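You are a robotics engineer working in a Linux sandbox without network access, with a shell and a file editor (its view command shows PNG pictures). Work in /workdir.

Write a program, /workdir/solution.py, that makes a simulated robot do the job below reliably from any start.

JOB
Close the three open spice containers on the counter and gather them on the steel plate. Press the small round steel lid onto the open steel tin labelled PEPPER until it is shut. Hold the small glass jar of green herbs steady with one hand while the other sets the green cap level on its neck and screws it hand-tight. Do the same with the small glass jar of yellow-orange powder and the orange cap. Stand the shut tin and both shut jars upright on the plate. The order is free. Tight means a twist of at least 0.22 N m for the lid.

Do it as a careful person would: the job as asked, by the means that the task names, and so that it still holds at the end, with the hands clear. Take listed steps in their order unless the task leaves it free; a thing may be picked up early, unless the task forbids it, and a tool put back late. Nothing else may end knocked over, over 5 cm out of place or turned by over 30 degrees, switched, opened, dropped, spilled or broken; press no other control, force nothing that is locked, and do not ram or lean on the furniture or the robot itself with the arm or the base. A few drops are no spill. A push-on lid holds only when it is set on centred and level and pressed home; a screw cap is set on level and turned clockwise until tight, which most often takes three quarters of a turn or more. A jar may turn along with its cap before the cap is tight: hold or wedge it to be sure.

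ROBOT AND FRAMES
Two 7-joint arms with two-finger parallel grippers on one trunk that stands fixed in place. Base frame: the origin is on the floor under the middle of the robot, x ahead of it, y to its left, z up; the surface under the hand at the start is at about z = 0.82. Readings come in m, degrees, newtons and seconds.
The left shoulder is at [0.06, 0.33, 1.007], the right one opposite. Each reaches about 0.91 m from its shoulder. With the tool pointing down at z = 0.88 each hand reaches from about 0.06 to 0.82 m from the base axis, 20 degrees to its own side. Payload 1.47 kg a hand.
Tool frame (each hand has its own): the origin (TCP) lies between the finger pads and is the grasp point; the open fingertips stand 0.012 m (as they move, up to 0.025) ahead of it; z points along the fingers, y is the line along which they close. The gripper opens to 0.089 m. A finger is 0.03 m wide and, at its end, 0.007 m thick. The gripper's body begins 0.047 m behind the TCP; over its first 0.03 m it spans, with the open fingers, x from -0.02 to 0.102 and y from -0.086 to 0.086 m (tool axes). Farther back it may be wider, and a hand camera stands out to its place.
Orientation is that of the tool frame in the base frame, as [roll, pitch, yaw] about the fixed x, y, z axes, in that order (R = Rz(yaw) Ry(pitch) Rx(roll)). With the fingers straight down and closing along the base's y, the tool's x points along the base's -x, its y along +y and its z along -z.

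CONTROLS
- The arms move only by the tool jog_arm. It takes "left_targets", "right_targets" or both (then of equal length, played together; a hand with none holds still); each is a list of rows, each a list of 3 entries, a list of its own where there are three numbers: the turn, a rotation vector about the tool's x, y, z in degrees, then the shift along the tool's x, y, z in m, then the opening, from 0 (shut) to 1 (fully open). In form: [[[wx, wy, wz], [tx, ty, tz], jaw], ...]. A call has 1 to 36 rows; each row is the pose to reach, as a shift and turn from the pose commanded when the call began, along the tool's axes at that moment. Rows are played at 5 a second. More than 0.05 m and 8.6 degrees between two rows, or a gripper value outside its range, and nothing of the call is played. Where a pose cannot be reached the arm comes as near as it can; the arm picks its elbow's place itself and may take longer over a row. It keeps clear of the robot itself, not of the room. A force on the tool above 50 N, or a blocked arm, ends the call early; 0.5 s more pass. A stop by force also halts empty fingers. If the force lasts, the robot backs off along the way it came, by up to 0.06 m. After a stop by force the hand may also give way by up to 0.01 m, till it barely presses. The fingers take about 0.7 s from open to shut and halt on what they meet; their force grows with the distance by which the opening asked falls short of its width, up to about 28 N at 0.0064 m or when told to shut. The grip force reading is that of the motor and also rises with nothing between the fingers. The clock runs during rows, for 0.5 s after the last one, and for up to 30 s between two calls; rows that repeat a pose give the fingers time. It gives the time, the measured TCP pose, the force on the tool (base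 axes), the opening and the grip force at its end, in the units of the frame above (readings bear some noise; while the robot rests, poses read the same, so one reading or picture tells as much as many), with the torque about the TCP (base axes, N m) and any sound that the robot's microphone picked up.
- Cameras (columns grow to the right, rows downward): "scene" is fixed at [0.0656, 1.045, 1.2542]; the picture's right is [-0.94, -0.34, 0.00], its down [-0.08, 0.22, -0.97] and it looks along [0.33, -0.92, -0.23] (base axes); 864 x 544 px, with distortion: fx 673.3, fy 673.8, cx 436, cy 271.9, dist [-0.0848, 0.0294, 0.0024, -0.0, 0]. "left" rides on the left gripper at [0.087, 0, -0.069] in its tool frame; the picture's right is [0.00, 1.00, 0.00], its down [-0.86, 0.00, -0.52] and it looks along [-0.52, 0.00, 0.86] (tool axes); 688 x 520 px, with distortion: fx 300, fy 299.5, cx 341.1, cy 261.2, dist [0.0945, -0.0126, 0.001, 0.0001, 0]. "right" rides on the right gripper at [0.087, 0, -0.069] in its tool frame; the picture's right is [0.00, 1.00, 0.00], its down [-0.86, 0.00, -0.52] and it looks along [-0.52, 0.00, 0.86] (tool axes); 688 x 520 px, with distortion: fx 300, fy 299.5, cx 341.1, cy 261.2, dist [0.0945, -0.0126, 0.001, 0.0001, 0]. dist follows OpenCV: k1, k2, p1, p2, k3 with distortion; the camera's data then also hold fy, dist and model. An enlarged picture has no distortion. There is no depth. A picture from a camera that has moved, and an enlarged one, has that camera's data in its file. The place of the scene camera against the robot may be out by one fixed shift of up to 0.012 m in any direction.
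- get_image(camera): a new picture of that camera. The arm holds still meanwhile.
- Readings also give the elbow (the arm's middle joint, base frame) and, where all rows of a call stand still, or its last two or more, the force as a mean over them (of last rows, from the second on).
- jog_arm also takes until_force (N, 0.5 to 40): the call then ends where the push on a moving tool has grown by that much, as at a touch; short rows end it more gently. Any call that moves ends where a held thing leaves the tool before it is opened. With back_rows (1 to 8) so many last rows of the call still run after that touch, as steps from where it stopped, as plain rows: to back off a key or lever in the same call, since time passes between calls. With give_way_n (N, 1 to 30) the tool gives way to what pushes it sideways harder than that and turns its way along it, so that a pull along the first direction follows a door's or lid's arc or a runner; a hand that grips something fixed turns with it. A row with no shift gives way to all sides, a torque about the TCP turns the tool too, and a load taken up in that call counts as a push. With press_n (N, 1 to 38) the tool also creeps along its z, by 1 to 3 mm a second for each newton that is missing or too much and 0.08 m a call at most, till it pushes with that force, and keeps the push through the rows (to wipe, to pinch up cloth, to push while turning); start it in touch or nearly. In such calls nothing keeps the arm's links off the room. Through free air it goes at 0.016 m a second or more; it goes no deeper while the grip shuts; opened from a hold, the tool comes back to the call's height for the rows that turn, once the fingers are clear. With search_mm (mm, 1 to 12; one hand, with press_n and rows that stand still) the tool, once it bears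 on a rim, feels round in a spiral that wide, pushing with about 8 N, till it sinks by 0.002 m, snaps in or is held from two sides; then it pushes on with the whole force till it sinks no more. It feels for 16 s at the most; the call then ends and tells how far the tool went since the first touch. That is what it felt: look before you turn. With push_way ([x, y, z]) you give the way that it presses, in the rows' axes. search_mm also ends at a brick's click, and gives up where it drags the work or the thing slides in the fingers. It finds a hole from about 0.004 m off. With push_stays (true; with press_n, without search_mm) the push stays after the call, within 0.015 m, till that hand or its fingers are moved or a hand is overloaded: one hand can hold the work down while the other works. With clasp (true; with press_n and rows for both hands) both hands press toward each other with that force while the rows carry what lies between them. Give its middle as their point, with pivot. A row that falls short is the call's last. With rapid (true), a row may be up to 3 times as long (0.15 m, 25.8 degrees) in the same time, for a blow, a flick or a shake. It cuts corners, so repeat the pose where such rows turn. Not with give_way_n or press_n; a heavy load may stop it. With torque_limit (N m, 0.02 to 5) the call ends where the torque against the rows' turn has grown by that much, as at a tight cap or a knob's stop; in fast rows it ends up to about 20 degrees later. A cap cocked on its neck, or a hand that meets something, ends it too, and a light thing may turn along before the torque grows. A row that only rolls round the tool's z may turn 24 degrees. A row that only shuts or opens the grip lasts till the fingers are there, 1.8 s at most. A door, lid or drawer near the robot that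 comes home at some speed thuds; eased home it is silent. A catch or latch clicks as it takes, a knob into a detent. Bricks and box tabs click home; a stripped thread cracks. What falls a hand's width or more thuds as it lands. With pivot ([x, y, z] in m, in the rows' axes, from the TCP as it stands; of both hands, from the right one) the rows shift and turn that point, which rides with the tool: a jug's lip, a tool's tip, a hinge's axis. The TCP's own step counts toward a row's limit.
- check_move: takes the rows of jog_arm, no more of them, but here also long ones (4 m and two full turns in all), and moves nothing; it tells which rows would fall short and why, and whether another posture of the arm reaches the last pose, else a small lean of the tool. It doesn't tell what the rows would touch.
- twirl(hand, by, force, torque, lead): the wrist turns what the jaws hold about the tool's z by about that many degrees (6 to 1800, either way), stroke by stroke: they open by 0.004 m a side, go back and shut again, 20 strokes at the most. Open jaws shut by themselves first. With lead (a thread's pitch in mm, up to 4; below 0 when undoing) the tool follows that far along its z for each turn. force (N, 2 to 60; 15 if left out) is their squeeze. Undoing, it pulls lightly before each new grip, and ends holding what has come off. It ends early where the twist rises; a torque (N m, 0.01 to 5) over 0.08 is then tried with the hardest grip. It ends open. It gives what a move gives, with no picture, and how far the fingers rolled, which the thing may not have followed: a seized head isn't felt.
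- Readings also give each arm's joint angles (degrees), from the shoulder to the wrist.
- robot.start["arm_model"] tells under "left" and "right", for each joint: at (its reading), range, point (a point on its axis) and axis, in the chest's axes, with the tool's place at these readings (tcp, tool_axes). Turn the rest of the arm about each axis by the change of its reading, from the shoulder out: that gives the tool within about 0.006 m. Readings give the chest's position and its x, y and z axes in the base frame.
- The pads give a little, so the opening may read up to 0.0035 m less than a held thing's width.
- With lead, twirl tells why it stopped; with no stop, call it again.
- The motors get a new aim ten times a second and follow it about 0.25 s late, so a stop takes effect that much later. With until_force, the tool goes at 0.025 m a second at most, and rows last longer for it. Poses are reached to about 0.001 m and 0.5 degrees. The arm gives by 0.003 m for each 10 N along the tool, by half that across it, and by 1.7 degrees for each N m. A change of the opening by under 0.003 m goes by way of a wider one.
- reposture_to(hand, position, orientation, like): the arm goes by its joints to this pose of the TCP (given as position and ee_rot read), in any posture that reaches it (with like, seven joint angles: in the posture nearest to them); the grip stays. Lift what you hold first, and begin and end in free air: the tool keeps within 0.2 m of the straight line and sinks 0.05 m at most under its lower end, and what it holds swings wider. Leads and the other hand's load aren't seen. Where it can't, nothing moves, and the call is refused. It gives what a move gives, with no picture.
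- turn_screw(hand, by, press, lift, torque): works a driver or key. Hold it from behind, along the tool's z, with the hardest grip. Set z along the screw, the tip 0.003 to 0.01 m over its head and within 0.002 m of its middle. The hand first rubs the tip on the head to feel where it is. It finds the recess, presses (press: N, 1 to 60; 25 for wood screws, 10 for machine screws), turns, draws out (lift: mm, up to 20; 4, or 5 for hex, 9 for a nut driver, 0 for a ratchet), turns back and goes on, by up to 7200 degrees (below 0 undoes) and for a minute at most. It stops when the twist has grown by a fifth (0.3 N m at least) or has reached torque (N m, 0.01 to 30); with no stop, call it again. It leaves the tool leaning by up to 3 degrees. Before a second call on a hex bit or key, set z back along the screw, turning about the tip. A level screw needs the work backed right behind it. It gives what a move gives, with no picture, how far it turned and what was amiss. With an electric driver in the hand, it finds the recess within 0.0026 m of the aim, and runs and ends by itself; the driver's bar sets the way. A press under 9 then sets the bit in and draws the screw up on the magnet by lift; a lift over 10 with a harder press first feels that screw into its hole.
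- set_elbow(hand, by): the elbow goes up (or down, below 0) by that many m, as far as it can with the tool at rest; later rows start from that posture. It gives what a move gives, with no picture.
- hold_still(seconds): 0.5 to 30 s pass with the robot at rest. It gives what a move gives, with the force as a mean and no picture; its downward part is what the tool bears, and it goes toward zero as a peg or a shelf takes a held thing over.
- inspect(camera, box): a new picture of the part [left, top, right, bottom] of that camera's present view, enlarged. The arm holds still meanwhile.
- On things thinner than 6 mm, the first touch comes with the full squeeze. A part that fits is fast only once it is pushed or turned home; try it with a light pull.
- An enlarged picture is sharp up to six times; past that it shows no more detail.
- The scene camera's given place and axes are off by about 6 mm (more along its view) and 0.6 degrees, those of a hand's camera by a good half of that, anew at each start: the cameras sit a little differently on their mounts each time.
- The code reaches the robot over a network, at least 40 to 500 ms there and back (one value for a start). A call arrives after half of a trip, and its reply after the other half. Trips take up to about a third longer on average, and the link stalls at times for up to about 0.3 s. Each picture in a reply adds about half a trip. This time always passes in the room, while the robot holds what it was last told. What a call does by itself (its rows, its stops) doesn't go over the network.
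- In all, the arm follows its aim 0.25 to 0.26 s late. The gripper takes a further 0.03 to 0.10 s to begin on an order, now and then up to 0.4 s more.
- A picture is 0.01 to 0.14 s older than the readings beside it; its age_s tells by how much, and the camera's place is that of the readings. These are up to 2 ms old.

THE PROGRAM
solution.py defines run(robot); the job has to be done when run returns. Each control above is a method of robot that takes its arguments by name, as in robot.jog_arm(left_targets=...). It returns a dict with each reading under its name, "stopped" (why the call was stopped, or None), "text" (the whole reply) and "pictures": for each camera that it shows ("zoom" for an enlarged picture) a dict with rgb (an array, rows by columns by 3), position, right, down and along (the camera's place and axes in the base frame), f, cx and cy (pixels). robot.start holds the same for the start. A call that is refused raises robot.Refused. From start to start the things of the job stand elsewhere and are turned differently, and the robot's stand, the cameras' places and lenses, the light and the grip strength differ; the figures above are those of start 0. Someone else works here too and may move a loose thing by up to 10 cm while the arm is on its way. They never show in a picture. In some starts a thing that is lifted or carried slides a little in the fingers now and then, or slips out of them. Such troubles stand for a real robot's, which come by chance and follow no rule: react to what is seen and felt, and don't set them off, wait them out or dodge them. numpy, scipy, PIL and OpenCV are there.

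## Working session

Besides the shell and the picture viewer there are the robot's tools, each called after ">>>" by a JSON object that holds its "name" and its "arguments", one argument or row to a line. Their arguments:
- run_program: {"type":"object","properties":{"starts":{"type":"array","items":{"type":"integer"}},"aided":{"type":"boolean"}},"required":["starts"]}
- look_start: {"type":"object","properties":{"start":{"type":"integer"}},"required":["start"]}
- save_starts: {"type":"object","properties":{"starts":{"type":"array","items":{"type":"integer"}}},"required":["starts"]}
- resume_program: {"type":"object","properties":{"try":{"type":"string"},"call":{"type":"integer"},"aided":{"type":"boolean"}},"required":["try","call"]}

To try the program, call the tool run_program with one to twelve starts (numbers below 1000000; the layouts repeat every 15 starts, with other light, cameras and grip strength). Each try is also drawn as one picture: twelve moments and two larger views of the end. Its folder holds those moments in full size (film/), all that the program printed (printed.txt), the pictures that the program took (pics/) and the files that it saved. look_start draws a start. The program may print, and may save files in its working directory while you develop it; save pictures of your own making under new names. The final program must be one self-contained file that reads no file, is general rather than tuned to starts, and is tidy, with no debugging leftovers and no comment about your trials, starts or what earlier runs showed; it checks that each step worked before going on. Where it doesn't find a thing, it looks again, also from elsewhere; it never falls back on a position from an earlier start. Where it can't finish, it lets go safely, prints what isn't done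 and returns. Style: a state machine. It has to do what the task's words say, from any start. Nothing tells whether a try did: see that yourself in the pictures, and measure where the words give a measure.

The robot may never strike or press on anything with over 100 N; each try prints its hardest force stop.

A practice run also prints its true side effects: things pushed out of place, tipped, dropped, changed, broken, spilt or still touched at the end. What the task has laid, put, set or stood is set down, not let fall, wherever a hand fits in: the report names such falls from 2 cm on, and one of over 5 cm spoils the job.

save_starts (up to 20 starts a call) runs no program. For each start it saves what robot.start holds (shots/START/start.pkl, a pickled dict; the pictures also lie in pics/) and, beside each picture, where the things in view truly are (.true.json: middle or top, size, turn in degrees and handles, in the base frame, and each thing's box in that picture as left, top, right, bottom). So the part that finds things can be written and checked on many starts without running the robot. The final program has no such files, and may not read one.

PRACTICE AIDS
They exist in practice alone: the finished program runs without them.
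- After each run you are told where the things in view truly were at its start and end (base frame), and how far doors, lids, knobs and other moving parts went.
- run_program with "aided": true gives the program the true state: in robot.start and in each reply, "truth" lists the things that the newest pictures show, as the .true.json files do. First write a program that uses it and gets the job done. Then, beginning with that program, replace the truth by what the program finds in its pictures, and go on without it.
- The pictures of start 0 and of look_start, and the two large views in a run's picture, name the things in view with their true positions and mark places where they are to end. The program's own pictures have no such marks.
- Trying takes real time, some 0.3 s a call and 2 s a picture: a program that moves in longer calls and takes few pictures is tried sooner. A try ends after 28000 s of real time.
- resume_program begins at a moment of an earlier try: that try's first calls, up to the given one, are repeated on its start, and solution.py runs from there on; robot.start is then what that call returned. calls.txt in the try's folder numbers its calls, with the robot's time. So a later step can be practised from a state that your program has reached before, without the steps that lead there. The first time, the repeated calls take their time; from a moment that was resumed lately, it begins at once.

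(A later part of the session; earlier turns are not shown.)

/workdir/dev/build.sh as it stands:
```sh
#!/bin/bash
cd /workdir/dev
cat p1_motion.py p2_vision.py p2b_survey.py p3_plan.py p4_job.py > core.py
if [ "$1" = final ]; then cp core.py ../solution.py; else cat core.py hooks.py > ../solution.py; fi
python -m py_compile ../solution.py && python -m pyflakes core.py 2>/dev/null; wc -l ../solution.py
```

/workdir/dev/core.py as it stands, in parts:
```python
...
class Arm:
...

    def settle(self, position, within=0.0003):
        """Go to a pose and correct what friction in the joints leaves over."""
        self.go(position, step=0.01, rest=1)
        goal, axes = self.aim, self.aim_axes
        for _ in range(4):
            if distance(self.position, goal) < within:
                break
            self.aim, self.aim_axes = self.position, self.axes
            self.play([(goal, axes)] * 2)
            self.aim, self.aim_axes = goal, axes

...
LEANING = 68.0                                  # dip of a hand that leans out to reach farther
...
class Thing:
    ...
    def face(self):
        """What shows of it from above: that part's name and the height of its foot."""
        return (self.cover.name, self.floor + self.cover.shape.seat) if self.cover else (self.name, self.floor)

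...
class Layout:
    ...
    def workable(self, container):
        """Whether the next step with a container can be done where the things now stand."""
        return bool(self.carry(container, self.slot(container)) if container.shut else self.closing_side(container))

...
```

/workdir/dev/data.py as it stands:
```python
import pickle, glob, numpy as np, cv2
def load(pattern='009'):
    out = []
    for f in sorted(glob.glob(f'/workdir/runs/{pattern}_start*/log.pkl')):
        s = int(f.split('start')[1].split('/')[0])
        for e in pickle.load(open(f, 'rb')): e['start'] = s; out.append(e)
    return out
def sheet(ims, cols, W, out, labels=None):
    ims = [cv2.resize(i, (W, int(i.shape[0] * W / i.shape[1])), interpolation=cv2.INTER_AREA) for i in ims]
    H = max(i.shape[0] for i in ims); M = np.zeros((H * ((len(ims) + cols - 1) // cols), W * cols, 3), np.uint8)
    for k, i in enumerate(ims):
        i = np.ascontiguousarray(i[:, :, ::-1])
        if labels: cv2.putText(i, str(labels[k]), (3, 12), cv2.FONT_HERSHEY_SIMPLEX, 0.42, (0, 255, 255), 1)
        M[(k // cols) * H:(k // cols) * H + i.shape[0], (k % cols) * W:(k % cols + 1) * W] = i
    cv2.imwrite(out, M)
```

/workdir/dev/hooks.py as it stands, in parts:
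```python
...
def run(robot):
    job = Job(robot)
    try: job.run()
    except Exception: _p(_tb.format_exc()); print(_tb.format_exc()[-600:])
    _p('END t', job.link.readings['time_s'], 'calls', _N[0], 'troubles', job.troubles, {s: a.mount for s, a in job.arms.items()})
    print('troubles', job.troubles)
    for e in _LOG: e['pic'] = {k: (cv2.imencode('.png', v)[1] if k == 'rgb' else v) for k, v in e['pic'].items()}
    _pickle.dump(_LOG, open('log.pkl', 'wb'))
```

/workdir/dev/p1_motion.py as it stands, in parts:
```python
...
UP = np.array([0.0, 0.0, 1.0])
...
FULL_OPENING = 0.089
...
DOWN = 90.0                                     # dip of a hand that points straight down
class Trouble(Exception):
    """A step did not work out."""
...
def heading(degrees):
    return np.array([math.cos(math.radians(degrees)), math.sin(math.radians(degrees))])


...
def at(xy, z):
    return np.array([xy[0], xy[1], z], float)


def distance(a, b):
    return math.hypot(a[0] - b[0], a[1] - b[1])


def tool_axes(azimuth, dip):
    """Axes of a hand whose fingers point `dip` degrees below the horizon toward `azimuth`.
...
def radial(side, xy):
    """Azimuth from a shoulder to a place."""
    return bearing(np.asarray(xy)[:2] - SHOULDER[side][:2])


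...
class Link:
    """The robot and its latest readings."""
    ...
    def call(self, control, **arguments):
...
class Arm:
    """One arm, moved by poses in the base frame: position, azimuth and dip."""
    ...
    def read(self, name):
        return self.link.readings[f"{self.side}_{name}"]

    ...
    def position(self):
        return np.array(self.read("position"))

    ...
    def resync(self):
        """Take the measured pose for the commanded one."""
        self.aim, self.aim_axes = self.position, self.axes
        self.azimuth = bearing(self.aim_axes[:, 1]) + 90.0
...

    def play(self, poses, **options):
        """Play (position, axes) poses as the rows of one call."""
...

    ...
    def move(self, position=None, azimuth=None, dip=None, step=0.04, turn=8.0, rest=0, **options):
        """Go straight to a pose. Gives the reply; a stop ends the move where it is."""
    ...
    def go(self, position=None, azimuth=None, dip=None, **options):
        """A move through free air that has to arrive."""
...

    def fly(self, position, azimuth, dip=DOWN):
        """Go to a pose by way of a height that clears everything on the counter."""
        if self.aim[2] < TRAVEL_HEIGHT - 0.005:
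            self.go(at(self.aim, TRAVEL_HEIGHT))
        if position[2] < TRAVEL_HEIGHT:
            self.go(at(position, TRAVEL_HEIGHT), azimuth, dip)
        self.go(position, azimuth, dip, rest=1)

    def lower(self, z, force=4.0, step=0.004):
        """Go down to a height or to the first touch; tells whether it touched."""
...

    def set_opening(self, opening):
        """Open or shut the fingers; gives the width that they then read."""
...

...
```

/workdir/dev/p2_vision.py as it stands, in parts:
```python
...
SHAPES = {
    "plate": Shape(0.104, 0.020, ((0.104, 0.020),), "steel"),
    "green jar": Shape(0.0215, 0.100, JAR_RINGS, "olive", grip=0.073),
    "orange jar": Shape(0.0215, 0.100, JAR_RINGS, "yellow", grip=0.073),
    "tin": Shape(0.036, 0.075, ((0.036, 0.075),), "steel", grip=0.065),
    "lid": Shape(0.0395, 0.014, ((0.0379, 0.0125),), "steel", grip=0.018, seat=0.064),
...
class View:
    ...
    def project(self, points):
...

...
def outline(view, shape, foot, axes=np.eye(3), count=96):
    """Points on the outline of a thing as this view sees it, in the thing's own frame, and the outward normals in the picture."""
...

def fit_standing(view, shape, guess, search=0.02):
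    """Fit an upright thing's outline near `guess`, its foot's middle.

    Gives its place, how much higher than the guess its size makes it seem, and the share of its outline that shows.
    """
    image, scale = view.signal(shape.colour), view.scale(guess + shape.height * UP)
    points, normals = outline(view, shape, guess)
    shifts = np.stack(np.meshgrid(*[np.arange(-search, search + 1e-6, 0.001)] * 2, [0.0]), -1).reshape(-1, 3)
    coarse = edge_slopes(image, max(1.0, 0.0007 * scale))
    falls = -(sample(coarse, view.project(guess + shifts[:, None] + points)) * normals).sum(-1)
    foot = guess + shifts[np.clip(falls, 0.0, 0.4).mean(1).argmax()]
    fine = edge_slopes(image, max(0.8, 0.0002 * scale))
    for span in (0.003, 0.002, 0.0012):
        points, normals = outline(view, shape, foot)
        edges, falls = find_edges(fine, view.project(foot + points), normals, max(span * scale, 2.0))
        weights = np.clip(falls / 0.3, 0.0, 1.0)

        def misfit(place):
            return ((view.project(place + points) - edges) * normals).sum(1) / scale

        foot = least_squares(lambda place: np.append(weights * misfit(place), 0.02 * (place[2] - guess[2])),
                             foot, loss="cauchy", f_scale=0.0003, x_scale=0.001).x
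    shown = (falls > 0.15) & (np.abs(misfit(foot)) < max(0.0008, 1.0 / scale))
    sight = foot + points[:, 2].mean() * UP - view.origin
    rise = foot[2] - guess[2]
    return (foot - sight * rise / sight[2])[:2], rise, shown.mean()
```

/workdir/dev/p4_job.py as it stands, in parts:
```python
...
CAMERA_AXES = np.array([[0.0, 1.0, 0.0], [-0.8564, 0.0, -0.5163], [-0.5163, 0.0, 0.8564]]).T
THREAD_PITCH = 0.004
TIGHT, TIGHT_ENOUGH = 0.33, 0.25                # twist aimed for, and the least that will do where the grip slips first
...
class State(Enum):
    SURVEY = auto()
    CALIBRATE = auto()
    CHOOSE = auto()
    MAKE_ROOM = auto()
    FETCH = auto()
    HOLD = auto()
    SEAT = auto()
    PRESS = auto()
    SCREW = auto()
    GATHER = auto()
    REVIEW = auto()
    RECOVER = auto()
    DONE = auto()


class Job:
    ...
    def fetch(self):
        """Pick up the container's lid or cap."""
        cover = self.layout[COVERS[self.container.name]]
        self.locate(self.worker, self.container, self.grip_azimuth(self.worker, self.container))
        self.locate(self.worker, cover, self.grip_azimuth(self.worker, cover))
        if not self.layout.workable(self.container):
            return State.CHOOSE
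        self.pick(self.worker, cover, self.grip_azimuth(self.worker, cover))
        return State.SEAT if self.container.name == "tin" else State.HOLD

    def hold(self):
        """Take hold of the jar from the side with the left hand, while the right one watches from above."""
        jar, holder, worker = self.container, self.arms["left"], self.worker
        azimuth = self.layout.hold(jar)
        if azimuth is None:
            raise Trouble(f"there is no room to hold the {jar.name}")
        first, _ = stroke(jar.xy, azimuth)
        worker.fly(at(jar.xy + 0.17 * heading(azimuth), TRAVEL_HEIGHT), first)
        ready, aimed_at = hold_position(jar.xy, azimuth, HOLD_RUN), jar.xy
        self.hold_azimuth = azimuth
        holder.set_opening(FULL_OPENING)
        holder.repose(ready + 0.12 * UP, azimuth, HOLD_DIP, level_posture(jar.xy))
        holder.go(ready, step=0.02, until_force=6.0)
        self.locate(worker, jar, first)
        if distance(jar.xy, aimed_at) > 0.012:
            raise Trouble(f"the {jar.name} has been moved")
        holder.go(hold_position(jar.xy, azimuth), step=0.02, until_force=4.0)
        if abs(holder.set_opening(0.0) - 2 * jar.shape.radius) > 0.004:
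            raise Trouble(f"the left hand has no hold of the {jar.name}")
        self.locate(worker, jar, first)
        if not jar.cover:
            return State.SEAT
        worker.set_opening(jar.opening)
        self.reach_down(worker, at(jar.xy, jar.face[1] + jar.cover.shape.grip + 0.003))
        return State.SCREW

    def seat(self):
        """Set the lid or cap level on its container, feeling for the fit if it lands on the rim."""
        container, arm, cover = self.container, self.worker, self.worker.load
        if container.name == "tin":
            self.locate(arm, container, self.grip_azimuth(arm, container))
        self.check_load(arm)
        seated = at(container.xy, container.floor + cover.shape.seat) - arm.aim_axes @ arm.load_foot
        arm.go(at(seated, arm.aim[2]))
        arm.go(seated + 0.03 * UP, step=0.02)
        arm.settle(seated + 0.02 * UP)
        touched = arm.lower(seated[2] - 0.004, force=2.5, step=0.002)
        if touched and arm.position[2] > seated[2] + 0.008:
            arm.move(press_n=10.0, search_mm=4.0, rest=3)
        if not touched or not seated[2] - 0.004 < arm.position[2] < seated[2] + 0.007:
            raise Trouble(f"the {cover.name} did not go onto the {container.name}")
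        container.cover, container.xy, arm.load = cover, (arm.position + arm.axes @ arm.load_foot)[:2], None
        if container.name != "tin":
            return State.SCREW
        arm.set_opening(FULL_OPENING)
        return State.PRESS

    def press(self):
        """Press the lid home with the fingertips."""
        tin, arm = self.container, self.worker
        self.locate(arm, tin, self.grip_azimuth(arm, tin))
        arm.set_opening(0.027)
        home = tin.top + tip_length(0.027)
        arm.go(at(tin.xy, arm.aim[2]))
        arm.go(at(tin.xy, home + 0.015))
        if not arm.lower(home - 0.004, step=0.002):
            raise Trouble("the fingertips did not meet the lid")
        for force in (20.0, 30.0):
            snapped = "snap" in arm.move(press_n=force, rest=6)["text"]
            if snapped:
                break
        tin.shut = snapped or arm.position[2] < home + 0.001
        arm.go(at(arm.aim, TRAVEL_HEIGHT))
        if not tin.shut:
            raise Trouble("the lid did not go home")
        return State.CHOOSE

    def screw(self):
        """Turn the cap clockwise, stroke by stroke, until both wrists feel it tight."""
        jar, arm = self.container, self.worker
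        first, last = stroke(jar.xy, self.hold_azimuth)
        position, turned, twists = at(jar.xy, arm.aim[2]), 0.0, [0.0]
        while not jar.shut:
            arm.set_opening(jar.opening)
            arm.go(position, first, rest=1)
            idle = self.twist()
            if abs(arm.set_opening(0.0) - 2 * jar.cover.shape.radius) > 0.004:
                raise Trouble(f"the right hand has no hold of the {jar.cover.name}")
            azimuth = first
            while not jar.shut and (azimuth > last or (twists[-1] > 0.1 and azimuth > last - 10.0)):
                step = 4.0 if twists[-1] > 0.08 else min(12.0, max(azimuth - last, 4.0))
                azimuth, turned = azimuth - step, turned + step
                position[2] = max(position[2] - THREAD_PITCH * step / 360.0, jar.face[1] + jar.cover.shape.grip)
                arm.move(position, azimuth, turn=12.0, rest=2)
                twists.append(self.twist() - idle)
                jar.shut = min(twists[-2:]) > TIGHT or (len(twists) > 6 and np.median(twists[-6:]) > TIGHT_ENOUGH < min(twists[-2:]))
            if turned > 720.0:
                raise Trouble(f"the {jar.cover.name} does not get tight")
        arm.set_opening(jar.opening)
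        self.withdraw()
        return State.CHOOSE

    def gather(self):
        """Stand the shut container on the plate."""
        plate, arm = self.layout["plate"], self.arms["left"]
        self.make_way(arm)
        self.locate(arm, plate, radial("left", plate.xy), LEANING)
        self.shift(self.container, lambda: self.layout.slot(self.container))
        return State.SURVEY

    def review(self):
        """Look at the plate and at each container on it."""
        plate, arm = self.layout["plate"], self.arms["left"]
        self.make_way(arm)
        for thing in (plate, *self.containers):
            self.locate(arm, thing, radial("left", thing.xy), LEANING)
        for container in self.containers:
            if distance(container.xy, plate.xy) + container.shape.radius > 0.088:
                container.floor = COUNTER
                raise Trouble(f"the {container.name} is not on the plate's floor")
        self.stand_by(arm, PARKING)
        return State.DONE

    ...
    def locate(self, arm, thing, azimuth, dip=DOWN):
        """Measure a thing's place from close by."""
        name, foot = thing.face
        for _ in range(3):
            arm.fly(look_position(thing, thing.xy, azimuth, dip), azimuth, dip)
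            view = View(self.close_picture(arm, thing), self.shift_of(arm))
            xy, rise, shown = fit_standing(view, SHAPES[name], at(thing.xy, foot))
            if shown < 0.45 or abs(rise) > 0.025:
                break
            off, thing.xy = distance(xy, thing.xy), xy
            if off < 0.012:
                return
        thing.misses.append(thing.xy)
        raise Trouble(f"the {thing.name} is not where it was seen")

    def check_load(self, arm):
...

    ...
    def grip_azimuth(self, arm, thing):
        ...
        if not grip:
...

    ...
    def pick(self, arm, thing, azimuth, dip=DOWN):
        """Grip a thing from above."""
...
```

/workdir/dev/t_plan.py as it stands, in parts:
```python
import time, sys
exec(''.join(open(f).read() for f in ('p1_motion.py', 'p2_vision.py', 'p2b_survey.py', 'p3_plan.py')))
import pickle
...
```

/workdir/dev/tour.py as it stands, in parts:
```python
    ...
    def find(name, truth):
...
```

>>> {"name": "resume_program", "arguments": {
  "try": "011_start0",
  "call": 56,
  "aided": true
}}

```text
start 0: the program ran to its end; ended at 184 s after 101 calls; force stops 0; side effects: pepper tin/cap is still touched; picture: runs/013_start0/film.png
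truly, at the start (base frame, m): pepper tin middle [0.429, 0.116, 0.857], turned 174.0 degrees; steel dinner plate middle [0.692, 0.041, 0.83], turned -3.0 degrees; spice jar middle [0.434, -0.005, 0.87], turned 179.0 degrees; spice jar middle [0.443, -0.289, 0.87], turned -103.0 degrees; pepper tin lid middle [0.5, 0.27, 0.827], turned -90.0 degrees; lid middle [0.58, -0.17, 0.829], turned -90.0 degrees; lid middle [0.55, 0.03, 0.829], turned -90.0 degrees
truly, at the end (base frame, m): pepper tin middle [0.487, 0.082, 0.857], turned 175.0 degrees; steel dinner plate middle [0.692, 0.041, 0.83], turned -3.0 degrees; spice jar middle [0.434, -0.005, 0.87], turned 179.0 degrees; spice jar middle [0.443, -0.289, 0.87], turned -103.0 degrees; pepper tin lid middle [0.486, 0.081, 0.924], turned -105.0 degrees; lid middle [0.55, 0.03, 0.829], turned -90.0 degrees; right burner knob middle [0.816, 0.109, 0.873], turned to 0.0 degrees (shut 0.0, open 180.0); ginger root middle [0.51, -0.54, 0.834], turned -10.0 degrees; onion middle [0.58, -0.48, 0.859], turned -90.0 degrees; lighter button middle [0.867, 0.268, 0.916], slid to -0.0 (shut 0.0, open 0.014)
truly, parts that move: right burner knob turns from 0 (shut) to 180 (open) degrees: 0 at the start, 0 to 0 on the way, 0 at the end; left store cupboard door turns from 0 (shut) to 108 (open) degrees: 0 at the start, 0 to 0 on the way, 0 at the end; lighter button slides from 0 (shut) to 14 (open) mm: -0 at the start, -0 to -0 on the way, -0 at the end
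10 0 0 depth 7.9 True F1 [-0.6, 0.0, 0.1] tilt 0 F2 [-4.6, 1.2, 10.1] 0.912 end 0.9117 True lid [0.435, 0.113, 0.902] 0 tin [ 7. -4.] 0
10 0 1.5 depth 6.8 True F1 [-0.5, 0.6, 0.4] tilt 0 F2 [-3.4, 1.5, 7.2] 0.9123 end 0.912 True lid [0.442, 0.11, 0.902] 0 tin [ 6. -2.] 0
10 0 -1.5 depth 7.7 True F1 [0.1, 0.2, -0.4] tilt 0 F2 [-3.1, 1.4, 7.2] 0.9117 end 0.9117 True lid [0.447, 0.105, 0.902] 0 tin [ 7. -6.] 0
10 2 0 depth 7.8 True F1 [-1.1, 0.9, 1.2] tilt 0 F2 [-2.4, 2.2, 11.3] 0.911 end 0.909 True lid [0.456, 0.1, 0.903] 0 tin [ 9. -6.] 0
10 -2 0 depth 11.2 True F1 [1.1, 0.1, 0.0] tilt 0 F2 [-3.0, 1.5, 9.5] 0.9086 end 0.9086 True lid [0.461, 0.097, 0.902] 0 tin [ 4. -2.] 0
7 0 0 depth 9.1 True F1 [0.0, 0.2, -0.4] tilt 0 F2 [-3.1, 0.8, 6.6] 0.9087 end 0.9087 True lid [0.466, 0.093, 0.902] 0 tin [ 5. -3.] 0
7 1 1.5 depth 8.2 True F1 [-1.6, -0.2, -0.2] tilt 0 F2 [-2.7, 1.2, 5.3] 0.9086 end 0.9086 True lid [0.474, 0.091, 0.902] 0 tin [ 7. -3.] 0
7 -1 -1.5 depth 9.1 True F1 [0.4, 0.6, 2.6] tilt 0 F2 [-2.4, 0.9, 3.8] 0.9087 end 0.9086 True lid [0.476, 0.086, 0.902] 0 tin [ 4. -3.] 0
10 0 2.5 depth 9.9 True F1 [-0.5, -0.7, -0.2] tilt 0 F2 [-1.3, 2.2, 6.6] 0.9086 end 0.9087 True lid [0.482, 0.087, 0.902] 0 tin [ 5. -1.] 0
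10 0 -2.5 depth 9.6 True F1 [0.2, 0.1, -0.5] tilt 0 F2 [-1.7, 1.3, 6.2] 0.9086 end 0.9086 True lid [0.485, 0.082, 0.902] 0 tin [ 4. -4.] 0
```

```bash
cd /workdir && cat > dev/x1.py <<'E'

def run(robot):
    link = Link(robot); a = Arm(link, "left"); a.opening = 0.0
    def truth():
        t = link.call("get_image", camera="left")["truth"]
        return {x["name"]: x for x in t if "pepper" in x["name"]}
    R = 0.0365; foot = np.array([0, 0, 0.018]); heel = foot + [-R, 0, 0]
    a.go(at(a.aim, 0.925), -30, 90, rest=1)
    tilt = 8
    for az in (-16, -20, -24, -28, -32, -36, -40, -44):
        h = at(heading(az), 0)
        T = truth(); c = np.array(T["pepper tin"]["centre"]); c[2] = 0.895; c0 = c.copy()
        def tcp(p, dip): return p - tool_axes(az, dip) @ heel
        p = c - (R + 0.004) * h + 0.002 * UP
        a.move(tcp(p, 90 - tilt), az, 90 - tilt)
        hit = a.lower(a.aim[2] - 0.014, force=2.0, step=0.002)
        p = a.aim + a.aim_axes @ heel; depth = 0.895 - p[2]
        p = p + 0.0025 * UP
        poses = [(tcp(p + 0.002 * k * h, 90 - tilt), tool_axes(az, 90 - tilt)) for k in range(4)]
        poses += [(tcp(p + (0.006 + 0.003 * k / 8) * h, 90 - tilt * (1 - k / 8)), tool_axes(az, 90 - tilt * (1 - k / 8))) for k in range(1, 9)]
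        r = a.play(poses, until_force=4.0); a.resync(); F2 = a.read("force"); z2 = a.position[2]; T2 = truth()
        print(az, "rel", (T2["pepper tin lid"]["yaw"] - T2["pepper tin"]["yaw"]) % 360, "w", a.read("gripper_width"), "depth", round(depth * 1000, 1), (r["stopped"] or "")[:18], "dip", round(a.dip, 1), "F2", F2, a.read("ft_torque"), z2, "lid", T2["pepper tin lid"]["centre"], T2["pepper tin lid"]["tilt"], "tin", T2["pepper tin"]["centre"], T2["pepper tin"]["tilt"])
        if not r["stopped"]:
            print("    down", a.lower(0.897, force=3, step=0.002), a.position[2])
        a.move(at(a.aim, 0.925), step=0.01, rest=1); a.resync()
E
cat dev/p1_motion.py dev/x1.py > solution.py
```

```text
(no output)
```

>>> {"name": "resume_program", "arguments": {
  "try": "011_start0",
  "call": 56,
  "aided": true
}}

```text
start 0: the program ran to its end; ended at 128 s after 51 calls; force stops 0; side effects: pepper tin/cap is still touched; picture: runs/014_start0/film.png
truly, at the start (base frame, m): pepper tin middle [0.429, 0.116, 0.857], turned 174.0 degrees; steel dinner plate middle [0.692, 0.041, 0.83], turned -3.0 degrees; spice jar middle [0.434, -0.005, 0.87], turned 179.0 degrees; spice jar middle [0.443, -0.289, 0.87], turned -103.0 degrees; pepper tin lid middle [0.5, 0.27, 0.827], turned -90.0 degrees; lid middle [0.58, -0.17, 0.829], turned -90.0 degrees; lid middle [0.55, 0.03, 0.829], turned -90.0 degrees
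truly, at the end (base frame, m): pepper tin middle [0.455, 0.102, 0.857], turned 174.0 degrees; steel dinner plate middle [0.692, 0.041, 0.83], turned -3.0 degrees; spice jar middle [0.434, -0.005, 0.87], turned 179.0 degrees; spice jar middle [0.443, -0.289, 0.87], turned -103.0 degrees; pepper tin lid middle [0.454, 0.102, 0.914], turned -126.0 degrees; lid middle [0.55, 0.03, 0.829], turned -90.0 degrees; lid middle [0.58, -0.17, 0.829], turned -90.0 degrees; ginger root middle [0.51, -0.54, 0.834], turned -10.0 degrees; right burner knob middle [0.816, 0.109, 0.873], turned to 0.0 degrees (shut 0.0, open 180.0); onion middle [0.58, -0.48, 0.859], turned -90.0 degrees; lighter button middle [0.867, 0.268, 0.916], slid to -0.0 (shut 0.0, open 0.014)
truly, parts that move: right burner knob turns from 0 (shut) to 180 (open) degrees: 0 at the start, 0 to 0 on the way, 0 at the end; left store cupboard door turns from 0 (shut) to 108 (open) degrees: 0 at the start, 0 to 0 on the way, 0 at the end; lighter button slides from 0 (shut) to 14 (open) mm: -0 at the start, -0 to -0 on the way, -0 at the end
-16 rel 90.0 w 0.0782 depth 5.4  dip 90.0 F2 [0.0, 0.0, -1.2] [-0.01, 0.0, -0.01] 0.9105 lid [0.433, 0.115, 0.9] 0 tin [0.433, 0.115, 0.857] 0
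    down True 0.9025
-20 rel 86.0 w 0.0782 depth 6.9 stopped in row 11  dip 87.2 F2 [0.5, -0.5, 0.0] [-0.02, -0.05, -0.01] 0.9119 lid [0.434, 0.114, 0.902] 3 tin [0.437, 0.113, 0.857] 0
-24 rel 83.0 w 0.0782 depth 6.5 stopped in row 7 ( dip 83.7 F2 [-0.8, -0.4, -0.3] [0.0, -0.02, 0.01] 0.9133 lid [0.437, 0.113, 0.903] 7 tin [0.44, 0.111, 0.857] 0
-28 rel 79.0 w 0.0782 depth 6.5 stopped in row 8 ( dip 84.4 F2 [-0.3, -0.5, -0.2] [0.02, 0.02, -0.01] 0.9132 lid [0.441, 0.111, 0.903] 5 tin [0.443, 0.11, 0.857] 0
-32 rel 76.0 w 0.0782 depth 6.1 stopped in row 9 ( dip 85.3 F2 [0.2, 0.5, -0.1] [-0.01, -0.02, 0.0] 0.9129 lid [0.443, 0.109, 0.903] 4 tin [0.445, 0.108, 0.857] 0
-36 rel 72.0 w 0.0782 depth 6.0 stopped in row 8 ( dip 84.8 F2 [-0.1, -0.8, -0.3] [-0.02, 0.01, 0.03] 0.9134 lid [0.447, 0.107, 0.903] 4 tin [0.449, 0.106, 0.857] 0
-40 rel 67.0 w 0.0782 depth 5.9 stopped in row 10  dip 87.1 F2 [-0.3, 0.0, 0.2] [-0.01, 0.0, 0.01] 0.9124 lid [0.451, 0.105, 0.902] 1 tin [0.452, 0.104, 0.857] 0
-44 rel 60.0 w 0.0782 depth 6.1  dip 90.1 F2 [0.1, 0.0, -0.7] [0.0, 0.01, 0.03] 0.9083 lid [0.455, 0.101, 0.898] 2 tin [0.454, 0.102, 0.857] 0
    down True 0.9025
```

```bash
cd /workdir
cat > dev/logs.py <<'E'
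import pickle, glob, json, os, numpy as np, cv2
from data import sheet
def load(pattern):
    out = []
    for f in sorted(glob.glob(f'/workdir/runs/{pattern}/log.pkl')):
        s = int(f.split('start')[1].split('/')[0])
        for e in pickle.load(open(f, 'rb')):
            e['start'] = s; e['run'] = f.split('/')[-2]; out.append(e)
    return out
def pic(e):
    p = dict(e['pic']); p['rgb'] = cv2.imdecode(p['rgb'], 1); return p
E
cd dev && python -c "
from logs import *
D = load('011_start3')
print(len(D), [(e['n'], e['pic']['rgb'].size // 1000) for e in D[:6]], pic(D[3])['rgb'].shape)
E = [e for e in D if e['tag'].startswith('held')]
E = [e for e in E if e['n'] in (48, 52, 65, 161, 241, 244, 274, 286, 350, 353, 383, 395, 460, 463)] + [e for e in D if e['n'] in (210, 285, 344, 394, 454, 479, 481, 483, 485, 260)]
sheet([pic(e)['rgb'] for e in E], 6, 280, '../pics/m.png', [str(e['n']) + ' ' + e['tag'] for e in E])
"
```

```text
82 [(5, 484), (6, 480), (11, 413), (12, 399), (16, 428), (17, 425)] (516, 688, 3)
```

View /workdir/pics/m.png

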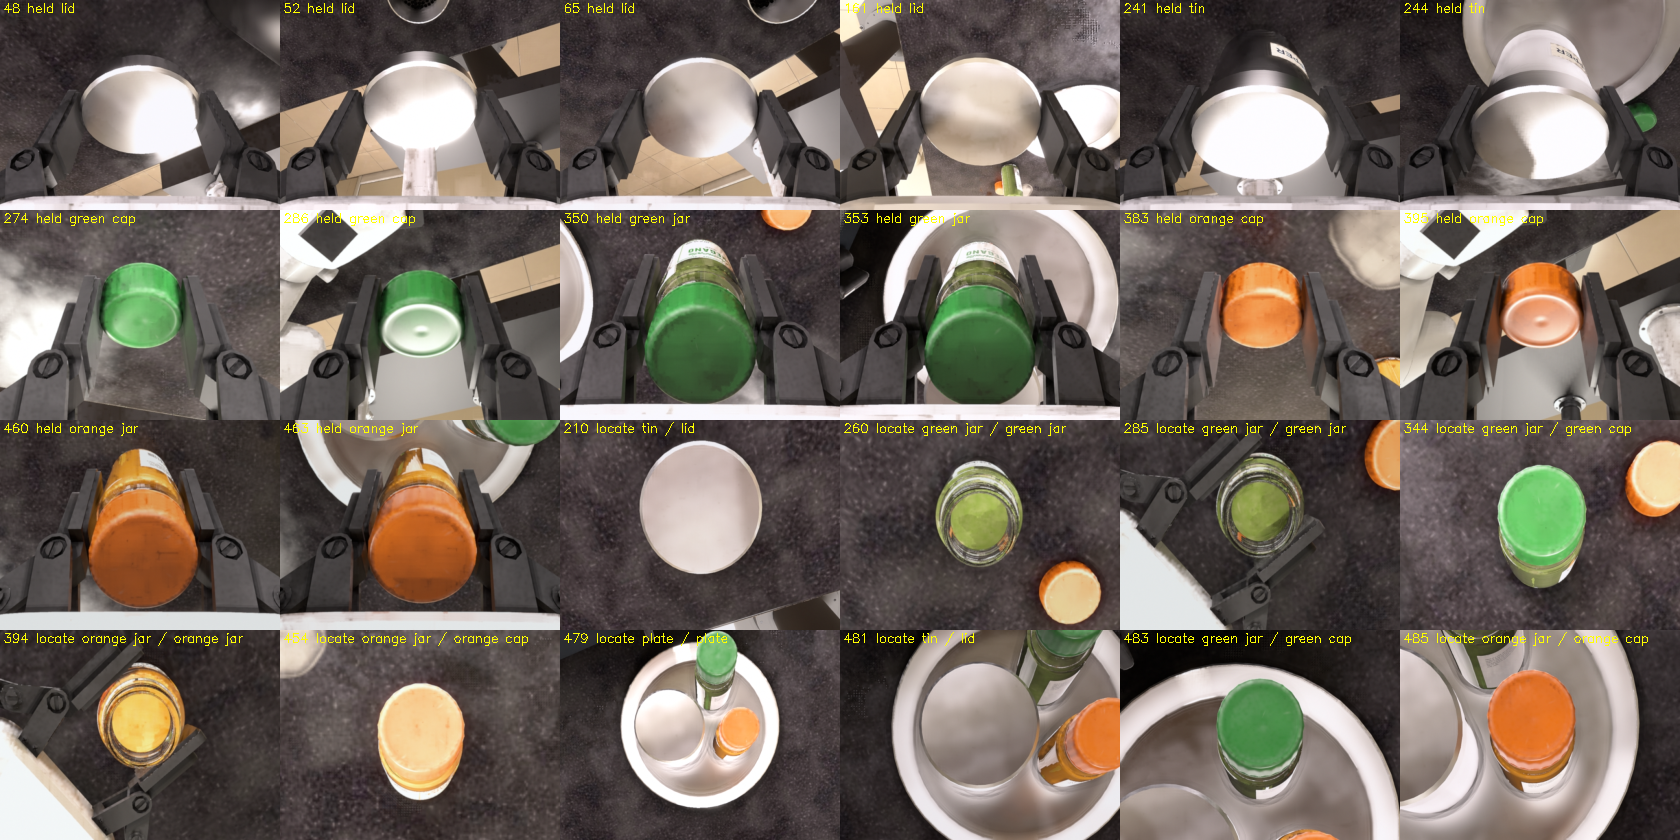

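```bash
cd /workdir/dev && python - <<'E'
s = open('p4_job.py').read()
s = s.replace("    SEAT = auto()\n    PRESS = auto()\n", "    SET_LID = auto()\n    PRESS = auto()\n    SET_CAP = auto()\n")
s = s.replace('''        self.locate(self.worker, self.container, self.grip_azimuth(self.worker, self.container))
        self.locate(self.worker, cover, self.grip_azimuth(self.worker, cover))
        if not self.layout.workable(self.container):
            return State.CHOOSE
        self.pick(self.worker, cover, self.grip_azimuth(self.worker, cover))
        return State.SEAT if self.container.name == "tin" else State.HOLD
''', '''        self.pick(self.worker, cover, self.grip_azimuth(self.worker, cover))
        return State.SET_LID if self.container.name == "tin" else State.HOLD
''')
s = s.replace("            return State.SEAT\n", "            return State.SET_CAP\n")
s = s.replace("if distance(jar.xy, aimed_at) > 0.012:", "if distance(jar.xy, aimed_at) > 0.015:")
a, b = s.index("    def seat(self):"), s.index("    def press(self):")
s = s[:a] + '''    def set_lid(self):
        """Set the lid on the tin. It is a close fit: its back edge is hooked over the rim and drawn snug, and then
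        it is levelled; where it jams, it is twisted a little for the next try."""
        tin, arm, lid = self.container, self.worker, self.worker.load
        azimuth = self.grip_azimuth(arm, tin)
        self.locate(arm, tin, azimuth)
        self.check_load(arm)

        def position(middle, back_edge, dip):
            return at(middle, back_edge + tin.radius * math.cos(math.radians(dip))) - tool_axes(azimuth, dip) @ arm.load_foot

        middle, draw = tin.xy - 0.005 * heading(azimuth), 0.007
        arm.go(at(position(middle, 0.0, HOOK_DIP), arm.aim[2]), dip=HOOK_DIP)
        arm.go(position(middle, tin.top + 0.01, HOOK_DIP), step=0.02)
        if not arm.lower(arm.aim[2] - 0.03, force=2.0, step=0.002):
            raise Trouble("the lid did not meet the tin")
        back_edge = arm.aim[2] - position(middle, 0.0, HOOK_DIP)[2] + 0.0025
        for _ in range(17):
            middle = middle + draw * heading(azimuth)
            arm.move(position(middle, back_edge, HOOK_DIP), azimuth, HOOK_DIP, step=0.002, turn=3.0)
            level = position(middle + 0.002 * heading(azimuth), back_edge, DOWN)
            arm.move(level, dip=DOWN, turn=1.0, until_force=3.0)
            on = arm.dip > DOWN - 1.5 and arm.lower(level[2] - 0.014, force=3.0, step=0.002) and arm.aim[2] < level[2] - 0.0035
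            middle, draw = (arm.aim + arm.aim_axes @ arm.load_foot)[:2], 0.0015
            if on:
                tin.cover, tin.xy, arm.load = lid, middle, None
                arm.set_opening(FULL_OPENING)
                return State.PRESS
            azimuth -= 4.0
        raise Trouble("the lid does not go onto the tin")

    def set_cap(self):
        """Set the cap level on the held jar's neck, feeling for the fit if it lands on the rim."""
        jar, arm, cap = self.container, self.worker, self.worker.load
        self.check_load(arm)
        seated = at(jar.xy, jar.floor + cap.shape.seat + 0.003) - arm.aim_axes @ arm.load_foot
        arm.go(at(seated, arm.aim[2]))
        arm.go(seated + 0.022 * UP, step=0.02, rest=1)
        on = arm.lower(seated[2] - 0.012, force=2.5, step=0.002)
        if on and arm.position[2] > seated[2] + 0.003:
            on = "sank" in (arm.move(press_n=8.0, search_mm=4.0, rest=3)["stopped"] or "")
        if not on:
            raise Trouble(f"the {cap.name} did not go onto the {jar.name}")
        jar.cover, arm.load = cap, None
        return State.SCREW

''' + s[b:]
s = s.replace("position, turned, twists = at(jar.xy, arm.aim[2]), 0.0, [0.0]", "position, turned, twists = at(jar.xy, jar.face[1] + jar.cover.shape.grip + 0.0025), 0.0, [0.0]")
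s = s.replace("THREAD_PITCH = 0.004", "HOOK_DIP = 82.0\nTHREAD_PITCH = 0.004")
s = s.replace("xy, rise, shown = fit_standing(view, SHAPES[name], at(thing.xy, foot))", "xy, rise, shown = fit_standing(view, SHAPES[name], at(thing.xy, foot), on_jar=name.endswith(\"cap\") and thing.cover is not None)")
s = s.replace('''        for thing in (plate, *self.containers):
            self.locate(arm, thing, radial("left", thing.xy), LEANING)
''', '''        self.locate(arm, plate, radial("left", plate.xy), LEANING)
''')
open('p4_job.py', 'w').write(s)

s = open('p2_vision.py').read()
s = s.replace('''def fit_standing(view, shape, guess, search=0.02):
    """Fit an upright thing's outline near `guess`, its foot's middle.
''', '''def fit_standing(view, shape, guess, search=0.02, on_jar=False):
    """Fit an upright thing's outline near `guess`, its foot's middle. Of a cap on a jar, the side where the jar shows is left out.
''')
s = s.replace('''    points, normals = outline(view, shape, guess)
''', '''    downward = view.project(guess - 0.05 * UP) - view.project(guess)

    def free_outline(foot):
        points, normals = outline(view, shape, foot)
        free = normals @ downward < (0.2 if on_jar else 2.0) * np.linalg.norm(downward)
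        return points[free], normals[free]

    points, normals = free_outline(guess)
''')
s = s.replace("        points, normals = outline(view, shape, foot)\n        edges", "        points, normals = free_outline(foot)\n        edges")
open('p2_vision.py', 'w').write(s)
s = open('p1_motion.py').read()
a, b = s.index("    def settle(self"), s.index("    def fly(self") if s.index("    def fly(self") > s.find("    def settle(self") else None
E
grep -n "def " p1_motion.py | sed -n 12,40p; sed -i "s/cv2.imencode('.png', v)\[1\]/cv2.imencode('.jpg', v, [cv2.IMWRITE_JPEG_QUALITY, 96, cv2.IMWRITE_JPEG_SAMPLING_FACTOR, 0x111111])[1]/" hooks.py; grep -n settle *.py | grep -v -e old_ -e core
```

```text
91:    def __init__(self, robot):
95:    def call(self, control, **arguments):
108:    def __init__(self, link, side):
116:    def read(self, name):
120:    def position(self):
124:    def axes(self):
127:    def resync(self):
134:    def play(self, poses, **options):
141:    def unwound(self, position, azimuth):
148:    def move(self, position=None, azimuth=None, dip=None, step=0.04, turn=8.0, rest=0, **options):
176:    def near_aim(self, metres, degrees):
180:    def go(self, position=None, azimuth=None, dip=None, **options):
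195:    def fly(self, position, azimuth, dip=DOWN):
203:    def lower(self, z, force=4.0, step=0.004):
207:    def set_opening(self, opening):
213:    def repose(self, position, azimuth, dip, like):Traceback (most recent call last):
  File "<stdin>", line 90, in <module>
ValueError: substring not found
```

```bash
cd /workdir/dev && ./build.sh
```

```text
1200 ../solution.py
```

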